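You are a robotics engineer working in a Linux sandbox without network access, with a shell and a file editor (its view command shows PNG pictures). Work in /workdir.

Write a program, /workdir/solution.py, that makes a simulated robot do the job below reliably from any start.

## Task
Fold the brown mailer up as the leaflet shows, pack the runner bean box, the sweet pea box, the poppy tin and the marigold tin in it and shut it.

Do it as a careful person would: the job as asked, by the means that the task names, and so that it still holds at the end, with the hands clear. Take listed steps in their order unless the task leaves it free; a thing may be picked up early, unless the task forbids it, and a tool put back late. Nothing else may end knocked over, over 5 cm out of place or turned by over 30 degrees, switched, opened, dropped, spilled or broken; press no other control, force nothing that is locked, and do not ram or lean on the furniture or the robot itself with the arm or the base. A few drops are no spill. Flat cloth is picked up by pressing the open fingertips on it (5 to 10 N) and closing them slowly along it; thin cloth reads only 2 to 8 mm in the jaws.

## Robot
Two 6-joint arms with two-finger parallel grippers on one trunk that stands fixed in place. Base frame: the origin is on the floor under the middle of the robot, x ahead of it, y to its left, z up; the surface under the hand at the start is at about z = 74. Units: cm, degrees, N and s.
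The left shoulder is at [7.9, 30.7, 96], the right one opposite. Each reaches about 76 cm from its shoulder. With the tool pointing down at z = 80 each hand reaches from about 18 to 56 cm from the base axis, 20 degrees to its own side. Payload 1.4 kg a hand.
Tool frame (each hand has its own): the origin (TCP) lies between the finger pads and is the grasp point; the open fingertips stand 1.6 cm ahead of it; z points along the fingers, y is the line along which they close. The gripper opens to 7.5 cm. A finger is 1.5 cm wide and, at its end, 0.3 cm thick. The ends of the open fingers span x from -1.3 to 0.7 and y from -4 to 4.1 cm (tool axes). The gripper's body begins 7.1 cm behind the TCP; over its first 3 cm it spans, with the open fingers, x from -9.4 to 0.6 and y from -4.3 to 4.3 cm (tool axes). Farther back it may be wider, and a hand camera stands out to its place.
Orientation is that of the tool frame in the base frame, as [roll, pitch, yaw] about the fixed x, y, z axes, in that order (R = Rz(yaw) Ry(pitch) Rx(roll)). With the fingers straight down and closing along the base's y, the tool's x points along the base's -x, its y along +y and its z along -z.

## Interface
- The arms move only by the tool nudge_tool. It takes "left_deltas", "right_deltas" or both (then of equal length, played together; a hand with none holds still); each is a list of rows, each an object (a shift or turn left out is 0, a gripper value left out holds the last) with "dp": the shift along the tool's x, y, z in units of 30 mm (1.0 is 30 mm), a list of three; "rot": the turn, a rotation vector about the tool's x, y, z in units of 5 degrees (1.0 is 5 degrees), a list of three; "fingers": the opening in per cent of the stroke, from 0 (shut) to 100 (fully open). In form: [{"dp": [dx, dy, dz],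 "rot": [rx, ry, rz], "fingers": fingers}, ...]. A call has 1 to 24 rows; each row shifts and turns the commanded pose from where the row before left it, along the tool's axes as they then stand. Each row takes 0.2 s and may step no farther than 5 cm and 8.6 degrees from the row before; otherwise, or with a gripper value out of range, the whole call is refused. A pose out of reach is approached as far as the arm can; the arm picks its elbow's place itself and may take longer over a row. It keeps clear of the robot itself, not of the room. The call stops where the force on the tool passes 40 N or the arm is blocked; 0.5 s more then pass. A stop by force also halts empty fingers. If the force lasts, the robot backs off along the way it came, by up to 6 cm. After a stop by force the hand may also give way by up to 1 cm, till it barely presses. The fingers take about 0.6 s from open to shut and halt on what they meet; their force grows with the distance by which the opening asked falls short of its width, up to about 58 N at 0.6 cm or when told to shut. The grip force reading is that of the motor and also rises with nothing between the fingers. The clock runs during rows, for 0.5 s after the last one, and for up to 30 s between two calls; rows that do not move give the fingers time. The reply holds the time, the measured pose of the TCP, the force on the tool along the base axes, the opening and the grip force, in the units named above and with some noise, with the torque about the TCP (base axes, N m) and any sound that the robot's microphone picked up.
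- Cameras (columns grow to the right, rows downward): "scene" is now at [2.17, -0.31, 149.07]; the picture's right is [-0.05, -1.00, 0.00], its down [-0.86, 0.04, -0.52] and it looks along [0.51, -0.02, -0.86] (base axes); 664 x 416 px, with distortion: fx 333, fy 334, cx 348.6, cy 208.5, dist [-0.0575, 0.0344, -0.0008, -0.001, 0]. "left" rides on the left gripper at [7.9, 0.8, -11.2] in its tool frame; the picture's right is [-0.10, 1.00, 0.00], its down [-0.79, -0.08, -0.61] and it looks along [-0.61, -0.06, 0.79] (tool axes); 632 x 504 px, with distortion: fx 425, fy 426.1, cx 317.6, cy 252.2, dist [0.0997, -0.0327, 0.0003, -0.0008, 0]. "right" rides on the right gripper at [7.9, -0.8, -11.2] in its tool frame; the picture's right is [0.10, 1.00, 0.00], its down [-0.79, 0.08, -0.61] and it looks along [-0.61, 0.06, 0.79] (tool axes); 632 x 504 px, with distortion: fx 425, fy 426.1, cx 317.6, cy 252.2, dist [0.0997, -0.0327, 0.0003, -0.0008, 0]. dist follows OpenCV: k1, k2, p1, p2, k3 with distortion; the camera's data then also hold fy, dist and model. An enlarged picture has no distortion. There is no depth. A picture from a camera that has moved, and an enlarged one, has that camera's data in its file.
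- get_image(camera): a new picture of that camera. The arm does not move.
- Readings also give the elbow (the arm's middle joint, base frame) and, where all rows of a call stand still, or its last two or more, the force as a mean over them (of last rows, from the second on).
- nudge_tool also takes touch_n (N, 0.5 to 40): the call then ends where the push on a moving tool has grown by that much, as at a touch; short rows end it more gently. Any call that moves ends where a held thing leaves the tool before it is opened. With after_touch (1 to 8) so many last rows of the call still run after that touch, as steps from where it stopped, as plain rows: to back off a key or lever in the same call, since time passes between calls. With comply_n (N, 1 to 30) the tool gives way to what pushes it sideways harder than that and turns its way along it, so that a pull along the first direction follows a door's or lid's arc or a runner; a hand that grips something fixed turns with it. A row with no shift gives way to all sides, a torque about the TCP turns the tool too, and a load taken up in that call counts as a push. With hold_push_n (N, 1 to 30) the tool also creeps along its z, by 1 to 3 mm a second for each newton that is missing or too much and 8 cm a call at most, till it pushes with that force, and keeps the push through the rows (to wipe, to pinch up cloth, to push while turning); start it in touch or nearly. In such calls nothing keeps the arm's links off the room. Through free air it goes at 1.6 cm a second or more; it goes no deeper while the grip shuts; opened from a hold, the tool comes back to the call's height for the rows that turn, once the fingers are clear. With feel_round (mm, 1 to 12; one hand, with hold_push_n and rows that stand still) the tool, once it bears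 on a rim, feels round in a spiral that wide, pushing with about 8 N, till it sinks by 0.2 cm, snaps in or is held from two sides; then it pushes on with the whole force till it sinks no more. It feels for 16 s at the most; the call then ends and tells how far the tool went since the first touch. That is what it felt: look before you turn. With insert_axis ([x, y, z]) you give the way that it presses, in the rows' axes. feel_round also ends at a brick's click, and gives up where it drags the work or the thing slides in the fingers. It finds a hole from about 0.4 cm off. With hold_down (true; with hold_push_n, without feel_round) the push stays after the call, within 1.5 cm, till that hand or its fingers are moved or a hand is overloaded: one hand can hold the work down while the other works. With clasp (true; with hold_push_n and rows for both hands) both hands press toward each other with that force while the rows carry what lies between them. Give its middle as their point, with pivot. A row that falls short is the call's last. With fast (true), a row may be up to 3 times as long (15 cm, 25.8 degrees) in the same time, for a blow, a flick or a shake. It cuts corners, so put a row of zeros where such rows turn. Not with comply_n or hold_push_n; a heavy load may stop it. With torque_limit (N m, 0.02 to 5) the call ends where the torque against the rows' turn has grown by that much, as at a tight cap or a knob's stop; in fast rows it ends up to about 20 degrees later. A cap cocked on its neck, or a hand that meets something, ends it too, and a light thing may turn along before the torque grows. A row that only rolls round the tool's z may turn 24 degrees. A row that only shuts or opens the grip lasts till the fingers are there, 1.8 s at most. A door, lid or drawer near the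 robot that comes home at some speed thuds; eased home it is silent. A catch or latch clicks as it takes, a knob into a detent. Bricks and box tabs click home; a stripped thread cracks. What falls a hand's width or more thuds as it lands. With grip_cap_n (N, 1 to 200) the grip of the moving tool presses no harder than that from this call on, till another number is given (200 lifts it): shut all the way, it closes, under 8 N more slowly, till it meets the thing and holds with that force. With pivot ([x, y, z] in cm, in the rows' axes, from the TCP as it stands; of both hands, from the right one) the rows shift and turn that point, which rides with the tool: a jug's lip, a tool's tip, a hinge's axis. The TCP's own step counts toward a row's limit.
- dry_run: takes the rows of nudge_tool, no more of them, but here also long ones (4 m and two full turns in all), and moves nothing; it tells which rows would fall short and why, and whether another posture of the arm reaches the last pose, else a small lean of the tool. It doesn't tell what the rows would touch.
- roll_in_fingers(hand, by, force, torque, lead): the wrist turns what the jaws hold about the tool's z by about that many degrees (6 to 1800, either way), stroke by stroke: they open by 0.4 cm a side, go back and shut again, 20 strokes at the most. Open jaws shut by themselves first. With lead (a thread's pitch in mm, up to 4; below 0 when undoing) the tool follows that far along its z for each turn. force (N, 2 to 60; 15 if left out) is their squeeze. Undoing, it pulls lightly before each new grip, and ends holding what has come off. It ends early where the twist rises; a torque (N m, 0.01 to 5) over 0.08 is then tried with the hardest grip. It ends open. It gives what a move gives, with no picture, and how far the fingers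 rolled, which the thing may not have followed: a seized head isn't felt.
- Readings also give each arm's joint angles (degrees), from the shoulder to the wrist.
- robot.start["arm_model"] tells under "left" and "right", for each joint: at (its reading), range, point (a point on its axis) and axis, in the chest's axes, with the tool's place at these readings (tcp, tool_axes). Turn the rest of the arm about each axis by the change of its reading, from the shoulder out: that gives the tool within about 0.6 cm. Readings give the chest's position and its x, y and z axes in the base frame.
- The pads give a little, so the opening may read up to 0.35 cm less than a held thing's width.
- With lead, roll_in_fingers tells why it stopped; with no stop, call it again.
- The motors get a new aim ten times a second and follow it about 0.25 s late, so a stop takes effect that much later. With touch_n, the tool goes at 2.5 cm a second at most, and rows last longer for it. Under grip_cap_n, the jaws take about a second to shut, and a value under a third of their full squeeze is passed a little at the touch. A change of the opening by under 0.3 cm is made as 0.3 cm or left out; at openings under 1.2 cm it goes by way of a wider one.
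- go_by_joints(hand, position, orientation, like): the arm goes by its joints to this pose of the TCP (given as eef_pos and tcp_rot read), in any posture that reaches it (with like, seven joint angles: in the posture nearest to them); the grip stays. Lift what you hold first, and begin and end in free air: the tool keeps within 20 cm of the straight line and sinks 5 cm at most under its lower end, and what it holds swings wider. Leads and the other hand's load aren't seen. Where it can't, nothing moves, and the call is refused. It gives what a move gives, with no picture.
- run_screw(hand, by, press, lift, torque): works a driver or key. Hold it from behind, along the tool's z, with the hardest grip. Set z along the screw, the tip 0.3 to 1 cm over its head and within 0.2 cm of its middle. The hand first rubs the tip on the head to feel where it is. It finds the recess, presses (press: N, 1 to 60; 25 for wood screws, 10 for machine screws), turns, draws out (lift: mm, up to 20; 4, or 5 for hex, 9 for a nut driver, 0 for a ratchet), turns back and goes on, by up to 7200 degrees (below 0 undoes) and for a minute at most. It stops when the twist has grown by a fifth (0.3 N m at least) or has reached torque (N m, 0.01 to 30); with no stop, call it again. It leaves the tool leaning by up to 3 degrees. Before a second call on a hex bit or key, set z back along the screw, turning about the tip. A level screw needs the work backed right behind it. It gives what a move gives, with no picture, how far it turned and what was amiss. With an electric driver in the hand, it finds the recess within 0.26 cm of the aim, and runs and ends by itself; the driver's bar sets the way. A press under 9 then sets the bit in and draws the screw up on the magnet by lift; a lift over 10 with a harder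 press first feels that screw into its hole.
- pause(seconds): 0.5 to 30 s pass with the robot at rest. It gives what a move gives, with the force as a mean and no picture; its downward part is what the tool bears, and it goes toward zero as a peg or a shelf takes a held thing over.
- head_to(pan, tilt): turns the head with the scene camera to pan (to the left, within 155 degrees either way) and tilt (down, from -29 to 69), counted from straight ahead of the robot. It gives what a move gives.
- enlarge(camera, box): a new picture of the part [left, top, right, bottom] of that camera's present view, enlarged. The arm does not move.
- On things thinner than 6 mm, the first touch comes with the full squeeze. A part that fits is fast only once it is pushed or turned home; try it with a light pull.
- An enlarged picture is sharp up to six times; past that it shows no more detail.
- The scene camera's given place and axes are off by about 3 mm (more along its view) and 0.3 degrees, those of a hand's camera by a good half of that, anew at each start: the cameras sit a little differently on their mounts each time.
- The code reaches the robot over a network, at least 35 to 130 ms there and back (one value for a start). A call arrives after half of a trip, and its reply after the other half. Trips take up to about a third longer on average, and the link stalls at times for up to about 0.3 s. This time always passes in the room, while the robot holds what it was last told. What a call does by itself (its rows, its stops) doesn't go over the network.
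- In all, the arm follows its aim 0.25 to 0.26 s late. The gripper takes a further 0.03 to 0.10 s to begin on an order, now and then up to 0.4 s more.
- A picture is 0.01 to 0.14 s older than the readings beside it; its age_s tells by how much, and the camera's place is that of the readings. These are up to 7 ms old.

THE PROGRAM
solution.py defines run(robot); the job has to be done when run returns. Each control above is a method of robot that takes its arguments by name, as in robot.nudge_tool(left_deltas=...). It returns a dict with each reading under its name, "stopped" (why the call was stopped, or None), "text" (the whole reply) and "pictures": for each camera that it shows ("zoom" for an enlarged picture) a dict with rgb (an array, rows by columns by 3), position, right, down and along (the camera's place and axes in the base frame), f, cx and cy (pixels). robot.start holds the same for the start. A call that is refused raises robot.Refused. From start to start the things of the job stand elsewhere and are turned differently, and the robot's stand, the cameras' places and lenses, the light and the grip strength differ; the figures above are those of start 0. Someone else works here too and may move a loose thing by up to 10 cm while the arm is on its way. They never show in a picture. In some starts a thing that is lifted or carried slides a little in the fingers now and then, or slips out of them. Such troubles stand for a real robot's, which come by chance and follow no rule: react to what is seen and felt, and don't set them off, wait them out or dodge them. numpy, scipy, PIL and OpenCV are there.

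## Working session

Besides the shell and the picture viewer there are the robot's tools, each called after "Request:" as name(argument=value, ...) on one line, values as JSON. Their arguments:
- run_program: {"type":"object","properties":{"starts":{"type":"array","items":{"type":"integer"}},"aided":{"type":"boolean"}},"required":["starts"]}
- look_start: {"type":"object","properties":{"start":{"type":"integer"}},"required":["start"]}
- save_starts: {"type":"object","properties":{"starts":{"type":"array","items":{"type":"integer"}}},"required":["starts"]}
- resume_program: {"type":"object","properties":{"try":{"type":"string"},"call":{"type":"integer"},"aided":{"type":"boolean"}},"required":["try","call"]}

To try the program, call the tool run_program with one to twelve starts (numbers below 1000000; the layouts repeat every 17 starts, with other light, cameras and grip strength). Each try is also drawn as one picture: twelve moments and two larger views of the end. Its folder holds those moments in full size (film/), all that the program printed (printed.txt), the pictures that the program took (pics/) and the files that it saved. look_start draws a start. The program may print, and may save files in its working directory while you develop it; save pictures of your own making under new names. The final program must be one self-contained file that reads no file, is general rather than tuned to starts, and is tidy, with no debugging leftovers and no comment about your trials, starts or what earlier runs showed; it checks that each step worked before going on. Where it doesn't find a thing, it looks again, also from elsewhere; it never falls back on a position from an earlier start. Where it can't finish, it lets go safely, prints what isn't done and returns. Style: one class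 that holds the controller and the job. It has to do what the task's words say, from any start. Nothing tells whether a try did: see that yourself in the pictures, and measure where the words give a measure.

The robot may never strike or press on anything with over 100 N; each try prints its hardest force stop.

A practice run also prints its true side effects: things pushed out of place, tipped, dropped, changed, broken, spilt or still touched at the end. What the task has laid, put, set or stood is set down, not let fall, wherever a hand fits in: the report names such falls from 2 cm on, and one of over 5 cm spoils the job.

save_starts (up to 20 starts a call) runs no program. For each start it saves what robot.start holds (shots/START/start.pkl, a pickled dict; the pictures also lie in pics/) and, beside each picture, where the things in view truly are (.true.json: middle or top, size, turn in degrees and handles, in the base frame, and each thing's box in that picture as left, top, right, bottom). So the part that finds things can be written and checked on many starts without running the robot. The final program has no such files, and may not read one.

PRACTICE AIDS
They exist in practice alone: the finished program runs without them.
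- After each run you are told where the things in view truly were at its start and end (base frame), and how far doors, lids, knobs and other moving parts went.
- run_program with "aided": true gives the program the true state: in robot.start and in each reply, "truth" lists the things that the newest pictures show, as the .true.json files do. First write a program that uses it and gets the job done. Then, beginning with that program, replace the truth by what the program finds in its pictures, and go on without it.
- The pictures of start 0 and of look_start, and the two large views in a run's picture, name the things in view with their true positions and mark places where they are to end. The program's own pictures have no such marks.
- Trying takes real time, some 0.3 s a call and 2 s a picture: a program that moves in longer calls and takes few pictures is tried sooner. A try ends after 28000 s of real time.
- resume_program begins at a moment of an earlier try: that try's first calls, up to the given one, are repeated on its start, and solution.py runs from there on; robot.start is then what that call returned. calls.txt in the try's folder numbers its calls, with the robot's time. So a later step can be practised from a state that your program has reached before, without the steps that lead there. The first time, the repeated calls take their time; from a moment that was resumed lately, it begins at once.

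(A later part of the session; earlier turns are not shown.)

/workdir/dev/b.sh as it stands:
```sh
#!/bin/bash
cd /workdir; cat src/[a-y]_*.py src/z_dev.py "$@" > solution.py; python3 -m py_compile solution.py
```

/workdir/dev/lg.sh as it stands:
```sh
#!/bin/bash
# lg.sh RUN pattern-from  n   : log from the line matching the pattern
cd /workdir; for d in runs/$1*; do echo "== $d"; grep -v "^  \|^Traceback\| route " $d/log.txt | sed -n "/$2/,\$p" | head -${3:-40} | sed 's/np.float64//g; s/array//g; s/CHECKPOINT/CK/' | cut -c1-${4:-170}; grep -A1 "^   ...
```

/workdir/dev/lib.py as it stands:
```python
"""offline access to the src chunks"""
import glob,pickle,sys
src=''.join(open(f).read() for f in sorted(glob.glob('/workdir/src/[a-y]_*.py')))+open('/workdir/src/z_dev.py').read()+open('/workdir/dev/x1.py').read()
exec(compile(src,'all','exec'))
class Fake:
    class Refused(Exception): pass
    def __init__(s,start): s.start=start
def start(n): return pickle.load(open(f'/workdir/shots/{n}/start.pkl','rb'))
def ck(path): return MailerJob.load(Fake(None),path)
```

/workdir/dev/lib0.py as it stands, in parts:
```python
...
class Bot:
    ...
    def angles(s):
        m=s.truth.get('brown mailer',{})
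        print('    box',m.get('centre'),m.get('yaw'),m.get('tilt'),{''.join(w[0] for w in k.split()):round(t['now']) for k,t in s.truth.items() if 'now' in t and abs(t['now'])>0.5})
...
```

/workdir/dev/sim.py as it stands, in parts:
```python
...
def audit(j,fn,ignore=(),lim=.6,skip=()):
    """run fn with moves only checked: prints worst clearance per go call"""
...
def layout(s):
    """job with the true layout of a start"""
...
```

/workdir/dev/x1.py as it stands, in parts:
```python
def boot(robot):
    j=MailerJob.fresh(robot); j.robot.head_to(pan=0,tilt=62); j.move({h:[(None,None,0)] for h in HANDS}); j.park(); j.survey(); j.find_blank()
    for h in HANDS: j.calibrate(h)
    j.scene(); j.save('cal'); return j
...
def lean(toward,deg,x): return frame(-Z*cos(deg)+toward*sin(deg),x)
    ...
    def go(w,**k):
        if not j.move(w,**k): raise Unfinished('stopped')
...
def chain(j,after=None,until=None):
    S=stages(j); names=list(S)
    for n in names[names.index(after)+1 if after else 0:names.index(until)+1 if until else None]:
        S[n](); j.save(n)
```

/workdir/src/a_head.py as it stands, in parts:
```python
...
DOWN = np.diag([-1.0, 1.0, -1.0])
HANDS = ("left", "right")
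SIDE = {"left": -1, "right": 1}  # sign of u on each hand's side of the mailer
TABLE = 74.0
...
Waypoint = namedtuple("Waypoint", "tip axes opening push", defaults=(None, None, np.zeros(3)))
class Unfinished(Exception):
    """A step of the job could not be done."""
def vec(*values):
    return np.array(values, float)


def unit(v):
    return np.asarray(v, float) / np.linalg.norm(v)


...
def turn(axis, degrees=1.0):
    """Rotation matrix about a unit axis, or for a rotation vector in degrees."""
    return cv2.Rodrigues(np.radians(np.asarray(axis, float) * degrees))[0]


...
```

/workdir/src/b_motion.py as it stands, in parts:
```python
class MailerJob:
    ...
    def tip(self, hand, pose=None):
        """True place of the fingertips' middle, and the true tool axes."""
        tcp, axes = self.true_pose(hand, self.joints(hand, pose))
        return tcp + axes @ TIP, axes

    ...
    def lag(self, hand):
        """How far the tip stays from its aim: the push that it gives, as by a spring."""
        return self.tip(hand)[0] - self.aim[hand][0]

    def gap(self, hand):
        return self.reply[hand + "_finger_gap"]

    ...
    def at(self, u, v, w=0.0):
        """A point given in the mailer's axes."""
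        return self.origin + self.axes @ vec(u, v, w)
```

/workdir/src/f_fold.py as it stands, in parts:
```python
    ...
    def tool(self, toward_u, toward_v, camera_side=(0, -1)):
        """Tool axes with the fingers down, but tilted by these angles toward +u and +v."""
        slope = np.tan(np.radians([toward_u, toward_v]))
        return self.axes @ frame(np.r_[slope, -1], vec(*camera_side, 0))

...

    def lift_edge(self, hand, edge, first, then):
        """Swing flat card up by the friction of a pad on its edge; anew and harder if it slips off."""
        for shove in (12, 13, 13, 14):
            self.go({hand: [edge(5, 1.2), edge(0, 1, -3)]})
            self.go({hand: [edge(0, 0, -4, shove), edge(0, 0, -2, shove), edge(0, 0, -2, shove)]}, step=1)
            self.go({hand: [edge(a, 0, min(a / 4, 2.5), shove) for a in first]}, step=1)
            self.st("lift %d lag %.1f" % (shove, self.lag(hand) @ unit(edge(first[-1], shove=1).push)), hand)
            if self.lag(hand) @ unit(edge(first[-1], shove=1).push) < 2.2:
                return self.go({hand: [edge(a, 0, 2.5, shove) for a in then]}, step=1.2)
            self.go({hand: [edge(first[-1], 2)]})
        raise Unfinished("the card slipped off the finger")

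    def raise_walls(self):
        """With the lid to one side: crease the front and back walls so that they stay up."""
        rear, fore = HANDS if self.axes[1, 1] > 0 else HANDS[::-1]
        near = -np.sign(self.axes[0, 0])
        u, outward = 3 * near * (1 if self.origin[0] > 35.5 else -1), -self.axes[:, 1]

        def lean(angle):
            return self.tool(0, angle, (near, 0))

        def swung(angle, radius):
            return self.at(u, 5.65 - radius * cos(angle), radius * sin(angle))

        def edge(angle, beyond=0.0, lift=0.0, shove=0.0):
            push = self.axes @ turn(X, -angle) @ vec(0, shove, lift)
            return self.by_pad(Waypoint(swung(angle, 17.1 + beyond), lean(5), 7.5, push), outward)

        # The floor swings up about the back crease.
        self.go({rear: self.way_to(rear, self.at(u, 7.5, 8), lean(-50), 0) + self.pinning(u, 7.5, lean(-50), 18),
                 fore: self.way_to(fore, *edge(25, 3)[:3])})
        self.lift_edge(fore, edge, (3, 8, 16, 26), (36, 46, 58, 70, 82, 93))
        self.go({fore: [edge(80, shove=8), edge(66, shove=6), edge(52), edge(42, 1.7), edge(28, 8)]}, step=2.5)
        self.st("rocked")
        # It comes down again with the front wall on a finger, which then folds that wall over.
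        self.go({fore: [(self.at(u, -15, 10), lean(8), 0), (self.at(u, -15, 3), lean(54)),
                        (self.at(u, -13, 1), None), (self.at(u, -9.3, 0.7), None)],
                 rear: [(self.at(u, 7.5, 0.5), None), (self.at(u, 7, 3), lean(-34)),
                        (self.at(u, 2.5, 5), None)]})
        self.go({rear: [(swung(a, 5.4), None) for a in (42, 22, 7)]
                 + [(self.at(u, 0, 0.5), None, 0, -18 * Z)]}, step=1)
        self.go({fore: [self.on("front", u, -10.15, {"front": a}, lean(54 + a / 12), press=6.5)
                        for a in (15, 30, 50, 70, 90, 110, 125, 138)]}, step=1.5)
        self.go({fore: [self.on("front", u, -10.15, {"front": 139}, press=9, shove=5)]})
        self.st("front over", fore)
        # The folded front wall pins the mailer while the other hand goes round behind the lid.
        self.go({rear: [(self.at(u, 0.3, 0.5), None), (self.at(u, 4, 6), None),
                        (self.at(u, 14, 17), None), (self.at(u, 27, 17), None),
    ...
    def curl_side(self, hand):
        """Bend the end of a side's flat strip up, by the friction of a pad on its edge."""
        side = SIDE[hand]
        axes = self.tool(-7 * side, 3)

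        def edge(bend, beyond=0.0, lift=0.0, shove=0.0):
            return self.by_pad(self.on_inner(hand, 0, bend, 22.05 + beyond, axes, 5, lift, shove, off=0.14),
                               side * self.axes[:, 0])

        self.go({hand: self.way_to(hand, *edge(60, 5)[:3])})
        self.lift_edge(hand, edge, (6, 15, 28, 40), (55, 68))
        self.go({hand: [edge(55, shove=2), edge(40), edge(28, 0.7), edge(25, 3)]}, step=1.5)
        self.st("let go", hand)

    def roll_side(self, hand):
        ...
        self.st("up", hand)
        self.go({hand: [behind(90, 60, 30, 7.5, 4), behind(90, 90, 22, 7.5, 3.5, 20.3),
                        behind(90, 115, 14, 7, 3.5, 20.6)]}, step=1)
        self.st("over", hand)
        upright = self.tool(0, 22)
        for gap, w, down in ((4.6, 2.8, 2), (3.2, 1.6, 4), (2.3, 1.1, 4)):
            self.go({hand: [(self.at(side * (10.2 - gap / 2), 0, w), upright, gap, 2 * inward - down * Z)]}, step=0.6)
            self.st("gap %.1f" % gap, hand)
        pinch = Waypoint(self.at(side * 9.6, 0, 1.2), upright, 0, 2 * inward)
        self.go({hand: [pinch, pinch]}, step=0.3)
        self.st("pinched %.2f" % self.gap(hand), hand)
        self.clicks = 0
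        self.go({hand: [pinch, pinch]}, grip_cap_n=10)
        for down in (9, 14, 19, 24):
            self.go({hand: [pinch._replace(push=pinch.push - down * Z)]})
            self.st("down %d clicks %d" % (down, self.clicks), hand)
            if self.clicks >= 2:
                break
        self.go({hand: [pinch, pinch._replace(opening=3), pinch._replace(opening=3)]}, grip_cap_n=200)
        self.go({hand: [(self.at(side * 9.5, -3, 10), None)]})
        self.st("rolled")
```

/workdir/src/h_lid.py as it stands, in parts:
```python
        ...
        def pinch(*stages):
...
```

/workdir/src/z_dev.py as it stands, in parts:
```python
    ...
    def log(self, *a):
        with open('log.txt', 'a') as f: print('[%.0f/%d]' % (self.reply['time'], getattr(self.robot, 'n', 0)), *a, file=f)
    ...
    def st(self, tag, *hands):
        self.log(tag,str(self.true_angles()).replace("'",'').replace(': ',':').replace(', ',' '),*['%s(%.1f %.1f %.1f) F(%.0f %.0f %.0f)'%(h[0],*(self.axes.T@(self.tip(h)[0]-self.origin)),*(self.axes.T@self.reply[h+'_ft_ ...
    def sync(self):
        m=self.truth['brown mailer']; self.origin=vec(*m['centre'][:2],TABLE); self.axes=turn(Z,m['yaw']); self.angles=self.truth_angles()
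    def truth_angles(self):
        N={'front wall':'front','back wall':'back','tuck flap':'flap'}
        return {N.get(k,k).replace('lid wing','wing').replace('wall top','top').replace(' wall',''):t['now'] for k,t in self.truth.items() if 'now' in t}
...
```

```bash
cd /workdir && cat dev/sim.py
```

```text
"""offline clearance checker"""
exec(open('/workdir/dev/lib.py').read())
from scipy.spatial import cKDTree, ConvexHull
def finger_pts(g):
    P=[]
    for z in np.arange(1.6,-7.1,-.4):
        x0=np.interp(-z,[-1.6,1,4,5,8],[-.8,-3,-6,-8.8,-8.8]); t=np.interp(-z,[-1.6,1,3,5,8],[.27,.85,1.5,2.4,2.4])
        for x in np.linspace(x0,.6,int((.6-x0)/.5)+2):
            for y in (0,t):
                P+= [(x,g/2+y,z),(x,-g/2-y,z)]
    return np.array(P)
def boxpts(lo,hi,d=.7):
    A=[np.linspace(a,b,int((b-a)/d)+2) for a,b in zip(lo,hi)]; G=np.stack(np.meshgrid(*A),-1).reshape(-1,3)
    return G[np.any((G==lo)|(G==hi),axis=1)]
BODY=np.vstack([boxpts(vec(-9.4,-4.3,-9.5),vec(.6,4.3,-7.1)),[(-4.4+2.9*cos(a),2.9*sin(a),z) for a in range(0,360,20) for z in np.arange(-17,-9,.8)],boxpts(vec(-9,-1.6,-11.5),vec(-7,1.6,-9))])
CAM=np.vstack([boxpts(vec(7.1,-2,-13.9),vec(10.3,2,-10.7)),boxpts(vec(-1.5,-.6,-13),vec(7.5,.6,-12))])
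def capsule(a,b,r):
    d=unit(b-a); e=unit(np.cross(d,vec(.3,.5,.8))); f=np.cross(d,e)
    return np.array([a+(b-a)*t+r*(e*cos(k)+f*sin(k)) for t in np.linspace(0,1,int(np.linalg.norm(b-a)/1.5)+2) for k in range(0,360,30)])
def hand_parts(j,h,w,g,guess=None):
    tcp=w[0]-w[1]@TIP; q,m=j.inverse(h,tcp,w[1],guess); _,_,pts,ax=j.forward(h,q)
    W=tcp+w[1]@vec(-4.4,0,-16.6); a5=unit(pts[4]-W)
    parts={'finger':tcp+finger_pts(g)@w[1].T,'body':tcp+BODY@w[1].T,'cam':tcp+CAM@w[1].T,
      'wrist':np.vstack([capsule(W+a5*3,W+a5*9,3.3),capsule(pts[3],W,3.3)]),'fore':capsule(pts[2],pts[3],4)}
    return parts,q,m
def panel_dist(j,angles,P):
    out={}; L=(P-j.origin)@j.axes
    for n,(R,t) in folded(angles).items():
        p=(L-t)@R; C=PANELS[n].corners; a=C; b=np.roll(C,-1,0); e=b-a
        rel=p[:,None,:2]-a; s=np.clip((rel*e).sum(-1)/(e*e).sum(-1),0,1); d=np.linalg.norm(rel-s[...,None]*e,axis=-1).min(1)
        ins=(e[:,0]*rel[...,1]-e[:,1]*rel[...,0]>=0).all(1); d[ins]=0
        dist=np.hypot(d,p[:,2]).min()-.14
        near=ins&(np.abs(p[:,2])<3)
        if dist<.2 and near.any() and p[near,2].min()<0<p[near,2].max(): dist=-min(-p[near,2].min(),p[near,2].max())-.14
        out[n]=dist
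    return out
def short(n): return ''.join(w[0] for w in n.split()) if ' ' in n else n
def check(j,ways,angles,tag='',lim=1.0,quiet=False):
    """ways: {hand:(tip,R,gap)}"""
    msg=[]; allp={}
    for h,w in ways.items():
        parts,q,m=hand_parts(j,h,w,w[2] or 0); allp[h]=np.vstack(list(parts.values()))
        s='%s q%s m%.0f'%(h[0],q.round().astype(int),m)
        for k,P in parts.items():
            s+=''.join(' %s/%s %.1f'%(k,short(n),d) for n,d in panel_dist(j,angles,P).items() if d<lim)
            if k!='finger' and P[:,2].min()<TABLE+lim: s+=' %s/table %.1f'%(k,P[:,2].min()-TABLE)
            dp=np.hypot(np.maximum(P[:,0]-15.4,0),np.maximum(np.abs(P[:,2]-89)-1.5,0)).min()
            if dp<2.5: s+=' %s/plate %.1f'%(k,dp)
        msg.append(s)
    if len(allp)==2: msg.append('hands %.1f'%cKDTree(allp['left']).query(allp['right'])[0].min())
    if not quiet: print(tag,' | '.join(msg))
def draw(j,ways,angles,eye=(-1,-.6,.6),s=11,size=520):
    a=-unit(vec(*eye)); r=unit(np.cross(a,Z+1e-3*X)); d=np.cross(a,r); c=j.at(0,0,8); items=[]
    im=np.full((size,size,3),255,np.uint8); px=lambda P:(np.c_[(P-c)@r,(P-c)@d]*s+size/2).astype(np.int32)
    for n,(R,t) in folded(angles).items():
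        P=j.origin+(PANELS[n].corners@R[:,:2].T+t)@j.axes.T; sh=.55+.45*abs((j.axes@R[:,2])@unit(vec(-.4,.3,.8)))
        items.append(((P.mean(0)-c)@a+(50 if P[:,2].max()<74.5 else 0),px(P),(int(110*sh),int(170*sh),int(215*sh))))
    for h,w in ways.items():
        parts,q,m=hand_parts(j,h,w,w[2] or 0); y=(parts['finger']-w[0])@w[1][:,1]; n=len(y)
        for P in (parts['finger'][0::2],parts['finger'][1::2],parts['body'][:len(boxpts(vec(-9.4,-4.3,-9.5),vec(.6,4.3,-7.1)))],parts['body'][-200:],parts['cam'][:120],parts['cam'][-60:],parts['wrist'],parts['fore']):
            items.append(((P.mean(0)-c)@a,cv2.convexHull(px(P))[:,0],(150,110,110) if h=='left' else (110,150,110)))
    for _,p,col in sorted(items,key=lambda i:-i[0]):
        o=im.copy(); cv2.fillPoly(o,[p],col); im=cv2.addWeighted(o,.8,im,.2,0); cv2.polylines(im,[p],True,(0,0,0),1)
    return im
def sheet(ims,cols=3):
    while len(ims)%cols: ims.append(ims[0]*0)
    cv2.imwrite('/workdir/pics/a.png',np.vstack([np.hstack(ims[i:i+cols]) for i in range(0,len(ims),cols)]))
def job(x,y,yaw):
    j=MailerJob(Fake(start(0))); j.origin=vec(x,y,TABLE); j.axes=turn(Z,yaw); return j
def audit(j,fn,ignore=(),lim=.6,skip=()):
    """run fn with moves only checked: prints worst clearance per go call"""
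    import types,inspect
    class R:
        def __getattr__(s,k): return lambda **kw: j.reply
    j.robot=R(); j.st=lambda *a,**k:None; j.snap=j.st; j.log=j.st; j.save=j.st
    Q={}; seen={}
    def move(ways,step=4.0,swing=8.0,**o):
        line=[f.lineno for f in inspect.stack() if f.function not in('move','go')][0]
        rows=j.rows_through(ways,max(step,2.5),swing); worst={}
        def note(k,v,i):
            if k not in worst or v<worst[k][0]: worst[k]=(v,i)
        n=len(next(iter(rows.values())))
        for i in range(n):
            P={}
            for h in HANDS:
                if h in rows:
                    r=rows[h][i]; j.aim[h]=r if r.opening is not None else r._replace(opening=j.aim[h].opening)
                    (tcp,ax),q=j.order_for(h,r.tip,r.axes,np.zeros(3),Q.get(h,vec(0,40,90,30,90,0))); Q[h]=q; j.command[h]=(tcp,ax)
                r=j.aim[h]; ax=j.command[h][1]
                parts,q,m=hand_parts(j,h,(r.tip,ax),r.opening or 0,Q.get(h)); P[h]=np.vstack(list(parts.values()))
                if h not in rows: continue
                if m<5: note(h[0]+' margin',m,i)
                if q[2]<45: note(h[0]+' elbow',q[2],i)
                for k,p in parts.items():
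                    for nme,d in panel_dist(j,j.angles,p).items():
                        if d<lim and not(k=='finger' and any(g in nme for g in ignore)) and not any(g in nme for g in skip): note('%s %s/%s'%(h[0],k,short(nme)),d,i)
                    if p[:,2].min()<TABLE+(lim if k!='finger' else -.2): note('%s %s/table'%(h[0],k),p[:,2].min()-TABLE,i)
                    dp=np.hypot(np.maximum(p[:,0]-15.4,0),np.maximum(np.abs(p[:,2]-89)-1.5,0)).min()
                    if dp<2: note('%s %s/plate'%(h[0],k),dp,i)
            d=cKDTree(P['left']).query(P['right'],distance_upper_bound=4)[0].min()
            if d<2.5: note('hands',d,i)
        worst={k:v for k,v in worst.items() if v[0]<seen.get(k,99)-.3}; seen.update({k:v[0] for k,v in worst.items()})
        if worst: print('  >',src.split('\n')[line-1].strip()[:45],'|',', '.join('%s %.1f@%d/%d'%(k,v,i+1,n) for k,(v,i) in worst.items()))
        return True
    j.move=move; j.joints=lambda h,pose=None: j.inverse(h,*(pose or j.command[h]),Q.get(h))[0]
    for h in HANDS:
        if j.aim[h].opening is None: j.aim[h]=j.aim[h]._replace(opening=0)
    fn()
def layout(s):
    """job with the true layout of a start"""
    import json
    st_=start(s); j=MailerJob(Fake(st_)); p=st_['pictures']['scene']
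    T={t['name']:t for t in json.load(open(glob.glob(f'/workdir/shots/{s}/pics/*scene*.true.json')[0]))['things']}
    lf={0:77,1:78,2:68,3:59,4:67.5,5:74,6:78,7:73,8:73,9:68,10:67,11:83,12:62,13:57.5,14:73,15:67.5,16:72}
    x0=[27,28,18,9.5,18,24,28,23,23,18,17,33,12,8,23,18,22][s]; y0=[-62,-47,-67,-56,-52,-52,-62,-66,-63,-61,-52,-67,-51,-52,-68,-52,-52][s]
    rect=lambda a,b,c,d: np.array([(a,c),(b,c),(b,d),(a,d)],float)
    j.top=rect(max(x0,18.5),x0+70,y0,y0+119); j.leaflet=rect(x0+50,x0+67,y0+35,y0+84); j.middle=(y0+59.5)/2
    for k in PACKS:
        if k in T: j.packs[k]=Pack(vec(*T[k]['centre'][:2],TABLE),turn(Z,T[k]['yaw']),vec(*PACKS[k].size))
    if s==11: j.packs['runner bean box']=Pack(vec(73.7,17.8,TABLE),turn(Z,-89),vec(8.5,5.2,2))
    m=T['brown mailer']; j.origin=vec(*m['centre'][:2],TABLE); j.axes=turn(Z,m['yaw']); return j
```

```bash
cd /workdir && dev/lg.sh 068_start6 "CK ears\|CHECKPOINT ears" 48 210; ls runs/068_start6/film | head -30; grep -h "down\|pinched" runs/05[01]_start3/log.txt | cut -c1-220
```

```text
== runs/068_start6
[446/218] CK ears 068_start6 call 218
[458/222] back square {lfe:97 fw:79 rfe:96 lbe:94 bw:92 rbe:94} r(8.2 6.4 3.6) F(0 10 -2) box 0.0 0.0 0.1/0
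[466/225] front square {lfe:97 fw:91 rfe:96 lbe:93 bw:83 rbe:94} r(3.9 -6.0 4.3) F(1 -4 0) box 0.0 0.0 0.1/0
[468/227] square {lfe:97 fw:88 rfe:96 lbe:93 bw:83 rbe:94} box 0.0 0.0 0.1/0
[476/231] lift 12 lag 0.3 {lfe:97 fw:88 rfe:96 lbe:93 bw:83 riw:16 rwt:14 rbe:94} r(18.6 -0.3 3.3) F(12 -0 3) box 0.0 0.0 0.1/0
[480/233] let go {lfe:97 fw:88 rfe:96 lbe:93 bw:83 riw:6 rbe:94} r(21.8 -0.0 3.8) F(-0 2 0) box 0.0 0.0 0.1/0
[487/235] up {lfe:97 fw:88 rfe:96 lbe:93 bw:83 riw:5 rwt:-2 rbe:94} r(11.0 -0.6 7.2) F(0 -2 -1) box 0.0 0.0 0.1/0
[489/236] over {lfe:97 fw:88 rfe:96 lbe:93 bw:83 riw:5 rwt:-2 rbe:94} r(10.7 -1.2 2.8) F(-0 -1 -0) box 0.0 0.0 0.1/0
[491/237] gap 4.6 {lfe:97 fw:88 rfe:101 lbe:93 bw:83 riw:5 rwt:-2 rbe:94} r(6.9 -0.3 2.5) F(3 -4 0) box 0.0 0.0 0.1/0
[492/238] gap 3.2 {lfe:97 fw:88 rfe:102 lbe:93 bw:83 riw:5 rwt:-2 rbe:94} r(7.8 -0.9 1.1) F(-2 1 0) box 0.0 0.0 0.1/0
[493/239] gap 2.3 {lfe:97 fw:88 rfe:103 lbe:93 bw:83 riw:5 rwt:-2 rbe:94} r(8.2 -1.0 0.6) F(-0 1 1) box 0.0 0.0 0.1/0
[494/240] pinched 0.20 {lfe:97 fw:87 rfe:91 lbe:93 bw:81 riw:6 rbe:87} r(9.5 -0.7 0.7) F(2 1 0) box 0.0 0.1 0.1/0
[496/242] down 9 clicks 0 {lfe:97 fw:88 rfe:92 lbe:93 bw:81 riw:6 rbe:87} r(9.6 -0.8 0.5) F(4 -3 7) box 0.0 0.1 0.1/0
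[497/243] down 14 clicks 0 {lfe:97 fw:88 rfe:92 lbe:93 bw:81 riw:6 rbe:87} r(9.7 -0.9 0.5) F(0 -0 14) box 0.0 0.1 0.1/0
[498/244] down 19 clicks 0 {lfe:97 fw:88 rfe:91 lbe:93 bw:81 riw:6 rbe:87} r(9.7 -1.0 0.4) F(2 1 18) box 0.0 0.1 0.1/0
[499/245] down 24 clicks 0 {lfe:97 fw:88 rfe:92 lbe:93 bw:81 riw:6 rbe:87} r(9.8 -1.1 0.3) F(3 -2 22) box 0.0 0.1 0.1/0
[503/247] rolled {lfe:97 fw:88 rfe:91 lbe:93 bw:80 riw:6 rbe:86} box 0.0 0.1 0.1/0
[509/254] PEEK side1 41.6 -1.3/-90 lfe:97 front:86 rfe:91 lbe:93 back:80 ri:6 rbe:86 stale 6 
[509/254] CK side1 068_start6 call 254
[524/259] lift 12 lag 0.6 {lfe:97 fw:86 lwt:14 liw:15 rfe:91 lbe:93 bw:80 rbe:86} l(-18.3 -0.4 3.2) F(-10 2 2) box -0.1 0.0 0.1/0
[527/261] let go {lfe:97 fw:86 liw:12 rfe:91 lbe:93 bw:80 rbe:86} l(-21.8 -0.0 3.8) F(1 1 -1) box -0.1 0.0 0.1/0
[535/263] up {lfe:99 fw:86 low:91 lwt:12 liw:24 rfe:91 lbe:93 bw:80 rbe:86} l(-11.7 -0.6 7.1) F(-2 -1 1) box -0.1 0.0 0.1/0
[537/264] over {lfe:98 fw:86 low:88 lwt:74 liw:47 rfe:91 lbe:90 bw:80 rbe:86} l(-9.7 -0.4 3.9) F(-0 1 3) box -0.1 0.0 0.1/0
[538/265] gap 4.6 {lfe:94 fw:86 low:89 lwt:72 liw:62 rfe:91 lbe:92 bw:80 rbe:86} l(-7.7 -0.3 3.0) F(-2 0 3) box -0.1 0.0 0.1/0
[539/266] gap 3.2 {lfe:95 fw:86 low:91 lwt:69 liw:85 rfe:91 lbe:94 bw:81 rbe:86} l(-8.3 -0.3 1.8) F(-2 0 5) box -0.1 0.0 0.1/0
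[540/267] gap 2.3 {lfe:93 fw:86 low:90 lwt:68 liw:97 rfe:91 lbe:92 bw:81 rbe:86} l(-8.8 -0.3 1.3) F(-1 1 3) box -0.1 0.0 0.1/0
[542/268] pinched 0.84 {lfe:90 fw:86 low:90 lwt:69 liw:111 rfe:91 lbe:90 bw:82 rbe:86} l(-9.4 -0.2 1.3) F(0 3 2) box 0.0 0.0 0.1/0
[544/270] down 9 clicks 0 {lfe:90 fw:86 low:90 lwt:68 liw:112 rfe:91 lbe:90 bw:82 rbe:86} l(-9.4 -0.4 1.1) F(-1 2 9) box 0.0 0.0 0.1/0
[545/271] down 14 clicks 0 {lfe:90 fw:86 low:90 lwt:68 liw:112 rfe:91 lbe:90 bw:82 rbe:86} l(-9.4 -0.5 1.0) F(-1 -1 13) box 0.0 0.0 0.1/0
[546/272] down 19 clicks 0 {lfe:90 fw:86 low:90 lwt:69 liw:111 rfe:91 lbe:90 bw:82 rbe:86} l(-9.5 -0.8 0.3) F(-1 2 14) box 0.0 0.0 0.1/0
[547/273] down 24 clicks 0 {lfe:90 fw:86 low:90 lwt:69 liw:111 rfe:91 lbe:90 bw:82 rbe:86} l(-9.6 -1.1 0.1) F(0 3 20) box 0.0 0.0 0.1/0
[552/275] rolled {lfe:90 fw:86 low:51 lwt:38 liw:65 rfe:91 lbe:89 bw:82 rbe:86} box -0.1 0.0 0.1/0
[558/282] PEEK side2 41.7 -1.1/-90 lfe:90 front:86 lo:51 lt:38 li:65 rfe:91 lbe:89 back:82 ri:6 rbe:86 stale 6 
[558/282] CK side2 068_start6 call 282
[563/289] take runner bean box ('l', 0, 30, 0, 0.5) [ 0.1 -0. ] 0
[568/291] gap 5.08 13.2 [-0.1  0.1  0.2]
[578/295] set down True 5.08 [-0.   0.2  0.2]
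[587/305] PEEK packed 41.7 -1.2/-90 lfe:90 front:86 lo:43 lt:37 li:63 rfe:91 lbe:89 back:82 ri:6 rbe:86 stale 6 
[587/306] in runner bean box 0.24394477470989184 [-0.3  0.5  0. ] [-0.5  -0.1   1.02] -1.0 0
[592/312] take sweet pea box ('l', 0, 30, 0, 0.5) [-0. -0.] 0
[599/314] gap 4.69 12.2 [-0.2  0.   0.1]
[606/317] set down True 4.69 [-0.3  0.1  0.1]
[617/327] PEEK packed 41.7 -1.2/-90 lfe:90 front:86 lo:51 lt:38 li:65 rfe:91 lbe:89 back:82 ri:6 rbe:86 stale 6 
[617/328] in sweet pea box 0.0567647144950989 [-0.3  0.   0. ] [-0.5  -0.2   0.92] -1.0 0
[622/333] take poppy tin ('r', 0, 30, 0, 0.5) [0.1 0.4] 1
[628/335] gap 4.19 6.0 [-0.1 -0.2  0.1]
[638/339] set down True 4.19 [-0.4 -0.2 -0.1]
[650/350] PEEK packed 41.7 -1.2/-90 lfe:90 front:86 lo:51 lt:38 li:65 rfe:91 lbe:89 back:82 ri:6 rbe:86 stale 5 
line 1558, in chain;line 1554, in <lambda>;line 1383, in tuck;line 414, in go;
00_0s.png
01_25s.png
02_74s.png
03_113s.png
04_174s.png
05_234s.png
06_330s.png
07_446s.png
08_537s.png
09_617s.png
10_708s.png
11_785s.pnggrep: runs/05[01]_start3/log.txt: No such file or directory
```

```bash
cd /workdir && ls runs | tail -40 | tr '\n' ' '; for r in 046 047 048 049 050 051; do for f in runs/${r}_start3/log.txt runs/${r}_start3/printed.txt; do [ -f $f ] && grep -H "down\|pinched\|click" $f | cut -c1-230; done; done
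```

```text
051_start3 052_start3 053_start3 054_start3 055_start3 056_start0 056_start1 056_start11 056_start13 056_start14 056_start15 056_start4 056_start6 056_start7 057_start11 058_start11 058_start12 058_start13 059_start0 059_start13 059_start16 059_start6 060_start1 060_start11 060_start13 060_start16 060_start6 061_start6 062_start6 063_start6 064_start6 065_start6 066_start6 067_start6 068_start1 068_start11 068_start13 068_start3 068_start6 068_start9 runs/046_start3/printed.txt:[386] pinched 0.84 {lfe:90 lwt:69 low:90 liw:111 lbe:90 bw:84 fw:89 rbe:95 rfe:89} l(-9.6 -0.3 1.8) F(-2 1 4) box 0.0 0.1 0.1/0
runs/047_start3/printed.txt:[328] pinched 0.84 {lfe:95 bw:84 fw:89 rbe:90 row:90 rwt:70 riw:110 rfe:90} r(9.5 -0.1 1.6) F(2 -1 1) box 0.0 0.0 0.1/0
runs/047_start3/printed.txt:[328] CHECKPOINT pinched 047_start3 call 121
runs/047_start3/printed.txt:[330]   down ([90.3, 69.8, 110.3], 0.86, 27.1) 1.6399343286864365
runs/047_start3/printed.txt:[333]   down ([90.3, 69.8, 110.2], 0.89, 16.6) 1.62621237874977
runs/047_start3/printed.txt:[336]   down ([90.2, 72.6, 107.5], 0.91, 11.3) 1.5740475245034986
runs/047_start3/printed.txt:[338]   down ([90.1, 73.7, 106.4], 0.94, 6.4) 1.5453937433197922
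runs/047_start3/printed.txt:[341]   down ([90.0, 75.5, 104.8], 0.94, 6.0) 1.4916452766634762
runs/047_start3/printed.txt:[344]   down ([90.1, 75.8, 104.5], 0.94, 5.9) 1.5000204385295461
runs/048_start3/printed.txt:[330]   down 8 ([90.3, 72.7, 107.4], 84.4, 0.91, 13.4, np.float64(1.5), [])
runs/048_start3/printed.txt:[331] !! ['heard: click, click']
runs/048_start3/printed.txt:[331]   down 12 ([90.2, 80.0, 100.4], 87.3, 0.91, 10.3, np.float64(1.17), ['heard: click, click'])
runs/048_start3/printed.txt:[332]   down 16 ([90.3, 80.1, 100.3], 87.7, 0.91, 10.0, np.float64(0.54), [])
runs/048_start3/printed.txt:[333]   down 20 ([90.3, 80.1, 100.3], 87.7, 0.91, 10.3, np.float64(0.51), [])
runs/048_start3/printed.txt:[334]   down 25 ([90.0, 80.1, 100.3], 87.7, 0.91, 9.7, np.float64(0.35), [])
runs/049_start3/printed.txt:    self.go({hand: [(self.at(side * (10.2 - gap / 2), 0, w), upright, gap, 2 * inward - down * Z)]}, step=0.6)
runs/051_start3/printed.txt:[328] pinched 0.84 {lfe:95 bw:84 fw:89 rbe:90 row:90 rwt:69 riw:111 rfe:90} r(9.5 -0.2 1.6) F(1 3 0) box 0.0 0.0 0.1/0
runs/051_start3/printed.txt:[330] down 9 clicks 0 {lfe:95 bw:84 fw:89 rbe:90 row:90 rwt:75 riw:105 rfe:90} r(9.6 -0.3 1.5) F(3 -2 12) box 0.0 0.0 0.1/0
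runs/051_start3/printed.txt:[332] !! ['heard: click, click']
runs/051_start3/printed.txt:[332] down 14 clicks 2 {lfe:95 bw:87 fw:89 rbe:90 row:90 rwt:80 riw:100 rfe:90} r(9.6 -0.4 0.6) F(3 4 13) box 0.0 0.0 0.1/0
runs/051_start3/printed.txt:[369] pinched 0.84 {lfe:90 lwt:73 low:90 liw:108 lbe:90 bw:88 fw:89 row:90 riw:100 rfe:90} l(-9.6 -0.2 1.7) F(-0 1 3) box 0.0 0.0 0.1/0
runs/051_start3/printed.txt:[371] down 9 clicks 0 {lfe:90 lwt:76 low:90 liw:105 lbe:90 bw:88 fw:89 row:90 riw:100 rfe:90} l(-9.6 -0.3 1.4) F(-1 1 10) box 0.0 0.0 0.1/0
runs/051_start3/printed.txt:[373] !! ['heard: click, click']
runs/051_start3/printed.txt:[373] down 14 clicks 2 {lfe:90 lwt:80 low:90 liw:100 lbe:90 bw:89 fw:89 row:90 riw:100 rfe:90} l(-9.6 -0.4 0.7) F(-2 1 12) box 0.0 0.0 0.1/0
```

```bash
cd /workdir && python3 - <<'E'
import re
p='src/f_fold.py'; s=open(p).read()
a=s.index("    def lift_edge"); b=s.index("    def raise_walls")
s=s[:a]+'''    def lift_edge(self, hand, edge, angles):
        """Swing flat card up by the friction of a pad on its edge; anew and harder if it slips off."""
        for shove in (12, 13, 13, 14, 14):
            self.go({hand: [edge(5, 1.2), edge(0, 1, -3)]})
            self.go({hand: [edge(0, 0, -4, shove), edge(0, 0, -2, shove), edge(0, 0, -2, shove)]}, step=1)
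            self.go({hand: [edge(a, 0, min(a / 4, 2.5), shove) for a in angles]}, step=1)
            self.st("lift %d lag %.1f" % (shove, self.lag(hand) @ unit(edge(angles[-1], shove=1).push)), hand)
            if self.lag(hand) @ unit(edge(angles[-1], shove=1).push) < 2.2:
                return
            self.go({hand: [edge(angles[-1], 2)]})
        raise Unfinished("the card slipped off the finger")

'''+s[b:]
a=s.index("        self.lift_edge(fore"); b=s.index("        self.go({rear: [(swung(a, 5.4)")
s=s[:a]+'''        self.lift_edge(fore, edge, (3, 8, 16, 26, 34))
        self.go({fore: [edge(24, shove=5), edge(15, 0.3), edge(15, 3)]}, step=1.5)
        self.st("rocked")
        self.go({fore: [(self.at(u, -16, 7), lean(8), 0), (self.at(u, -15, 3), lean(54)), (self.at(u, -13.5, 0.6), None)]})
        self.go({fore: [(self.at(u, -9.3, 0.6), None)]
                 + [(swung(a, 14.5), None, 0, self.axes @ turn(X, -a) @ (2 * Z)) for a in (12, 28, 44, 60, 75, 88)]}, step=2)
        self.st("ramped", fore)
        self.reply = self.robot.pause(seconds=2)
        # It comes down again with the front wall on the fingers, which then fold that wall over.
        self.go({fore: [(swung(a, 14.5), None) for a in (70, 50, 30, 12)] + [(self.at(u, -9.3, 0.7), None)]}, step=2.5)
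        self.st("rested")
        self.go({rear: [(self.at(u, 7.5, 0.5), None), (self.at(u, 7, 3), lean(-34)), (self.at(u, 2.5, 5), None)]})
'''+s[b:]
s=s.replace("self.lift_edge(hand, edge, (6, 15, 28, 40), (55, 68))","self.lift_edge(hand, edge, (6, 15, 28, 42, 56, 68))")
s=s.replace("axes = self.tool(-7 * side, 3)","axes = self.tool(-8 * side, 3)")
a=s.index("        pinch = Waypoint(self.at(side * 9.6"); b=s.index("        self.go({hand: [pinch, pinch._replace(opening=3)")
s=s[:a]+'''        pinch = Waypoint(self.at(side * 9.6, 0, 1.6), upright, 0, 2 * inward)
        self.clicks = 0
        for caps in ((8,), (14,), (200, 4, 10), (200, 10), (3, 6), (20,)):
            for cap in caps:
                self.go({hand: [pinch] * 3}, step=0.3, grip_cap_n=cap)
                self.sl("cap %d" % cap, hand)
            for down in (9, 14, 19):
                self.go({hand: [pinch._replace(push=pinch.push - down * Z)]})
                self.sl("  down %d" % down, hand)
                if self.clicks >= 2:
                    break
            if self.clicks >= 2:
                break
            self.go({hand: [pinch._replace(opening=1.5, tip=pinch.tip + 0.5 * Z)] * 2})
            self.sl("regrip", hand)
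'''+s[b:]
open(p,'w').write(s)
p='src/z_dev.py'; s=open(p).read()
s=s.replace("    def sync(self):","""    def sl(self, tag, h):
        A=self.truth_angles(); self.log(tag,'gap %.2f grip %.0f'%(self.gap(h),self.reply[h+'_gripper_force']),'o%.1f t%.1f i%.1f f%.0f b%.0f'%tuple(A.get(k,-1) for k in (h+' outer',h+' top',h+' inner','front','back')),'(%.1f %.1f %.1f) Fz %.0f'%(*(self.axes.T@(self.tip(h)[0]-self.origin)),self.reply[h+'_ft_force'][2]),'CLICK'*self.clicks)
    def sync(self):""")
open(p,'w').write(s)
E
cat > dev/e36.py <<'E'
@guarded
def run(robot): chain(boot(robot),until='side2')
E
dev/b.sh dev/x1.py dev/e36.py; cat > /tmp/t.py <<'E'
exec(open('/workdir/dev/sim.py').read())
for x,y,yaw in ((39,-5,0),(48.5,6,169),(33,5,180)):
    j=layout(6); j.packs={}; j.origin=vec(x,y,TABLE); j.axes=turn(Z,yaw); print(x,y,yaw)
    j.lag=lambda h: np.zeros(3)
    for h in HANDS: j.aim[h]=Waypoint(vec(26,-46*SIDE[h],96),DOWN,0)
    j.route=lambda h,a,b,o: [b]
    audit(j,j.raise_walls,ignore=('',),skip=())
E
python3 /tmp/t.py 2>&1 | cut -c1-220
```

```text
39 -5 0
48.5 6 169
  > self.go({fore: [(self.at(u, -16, 7), lean(8), | l elbow 43.7@8/11
33 5 180
```

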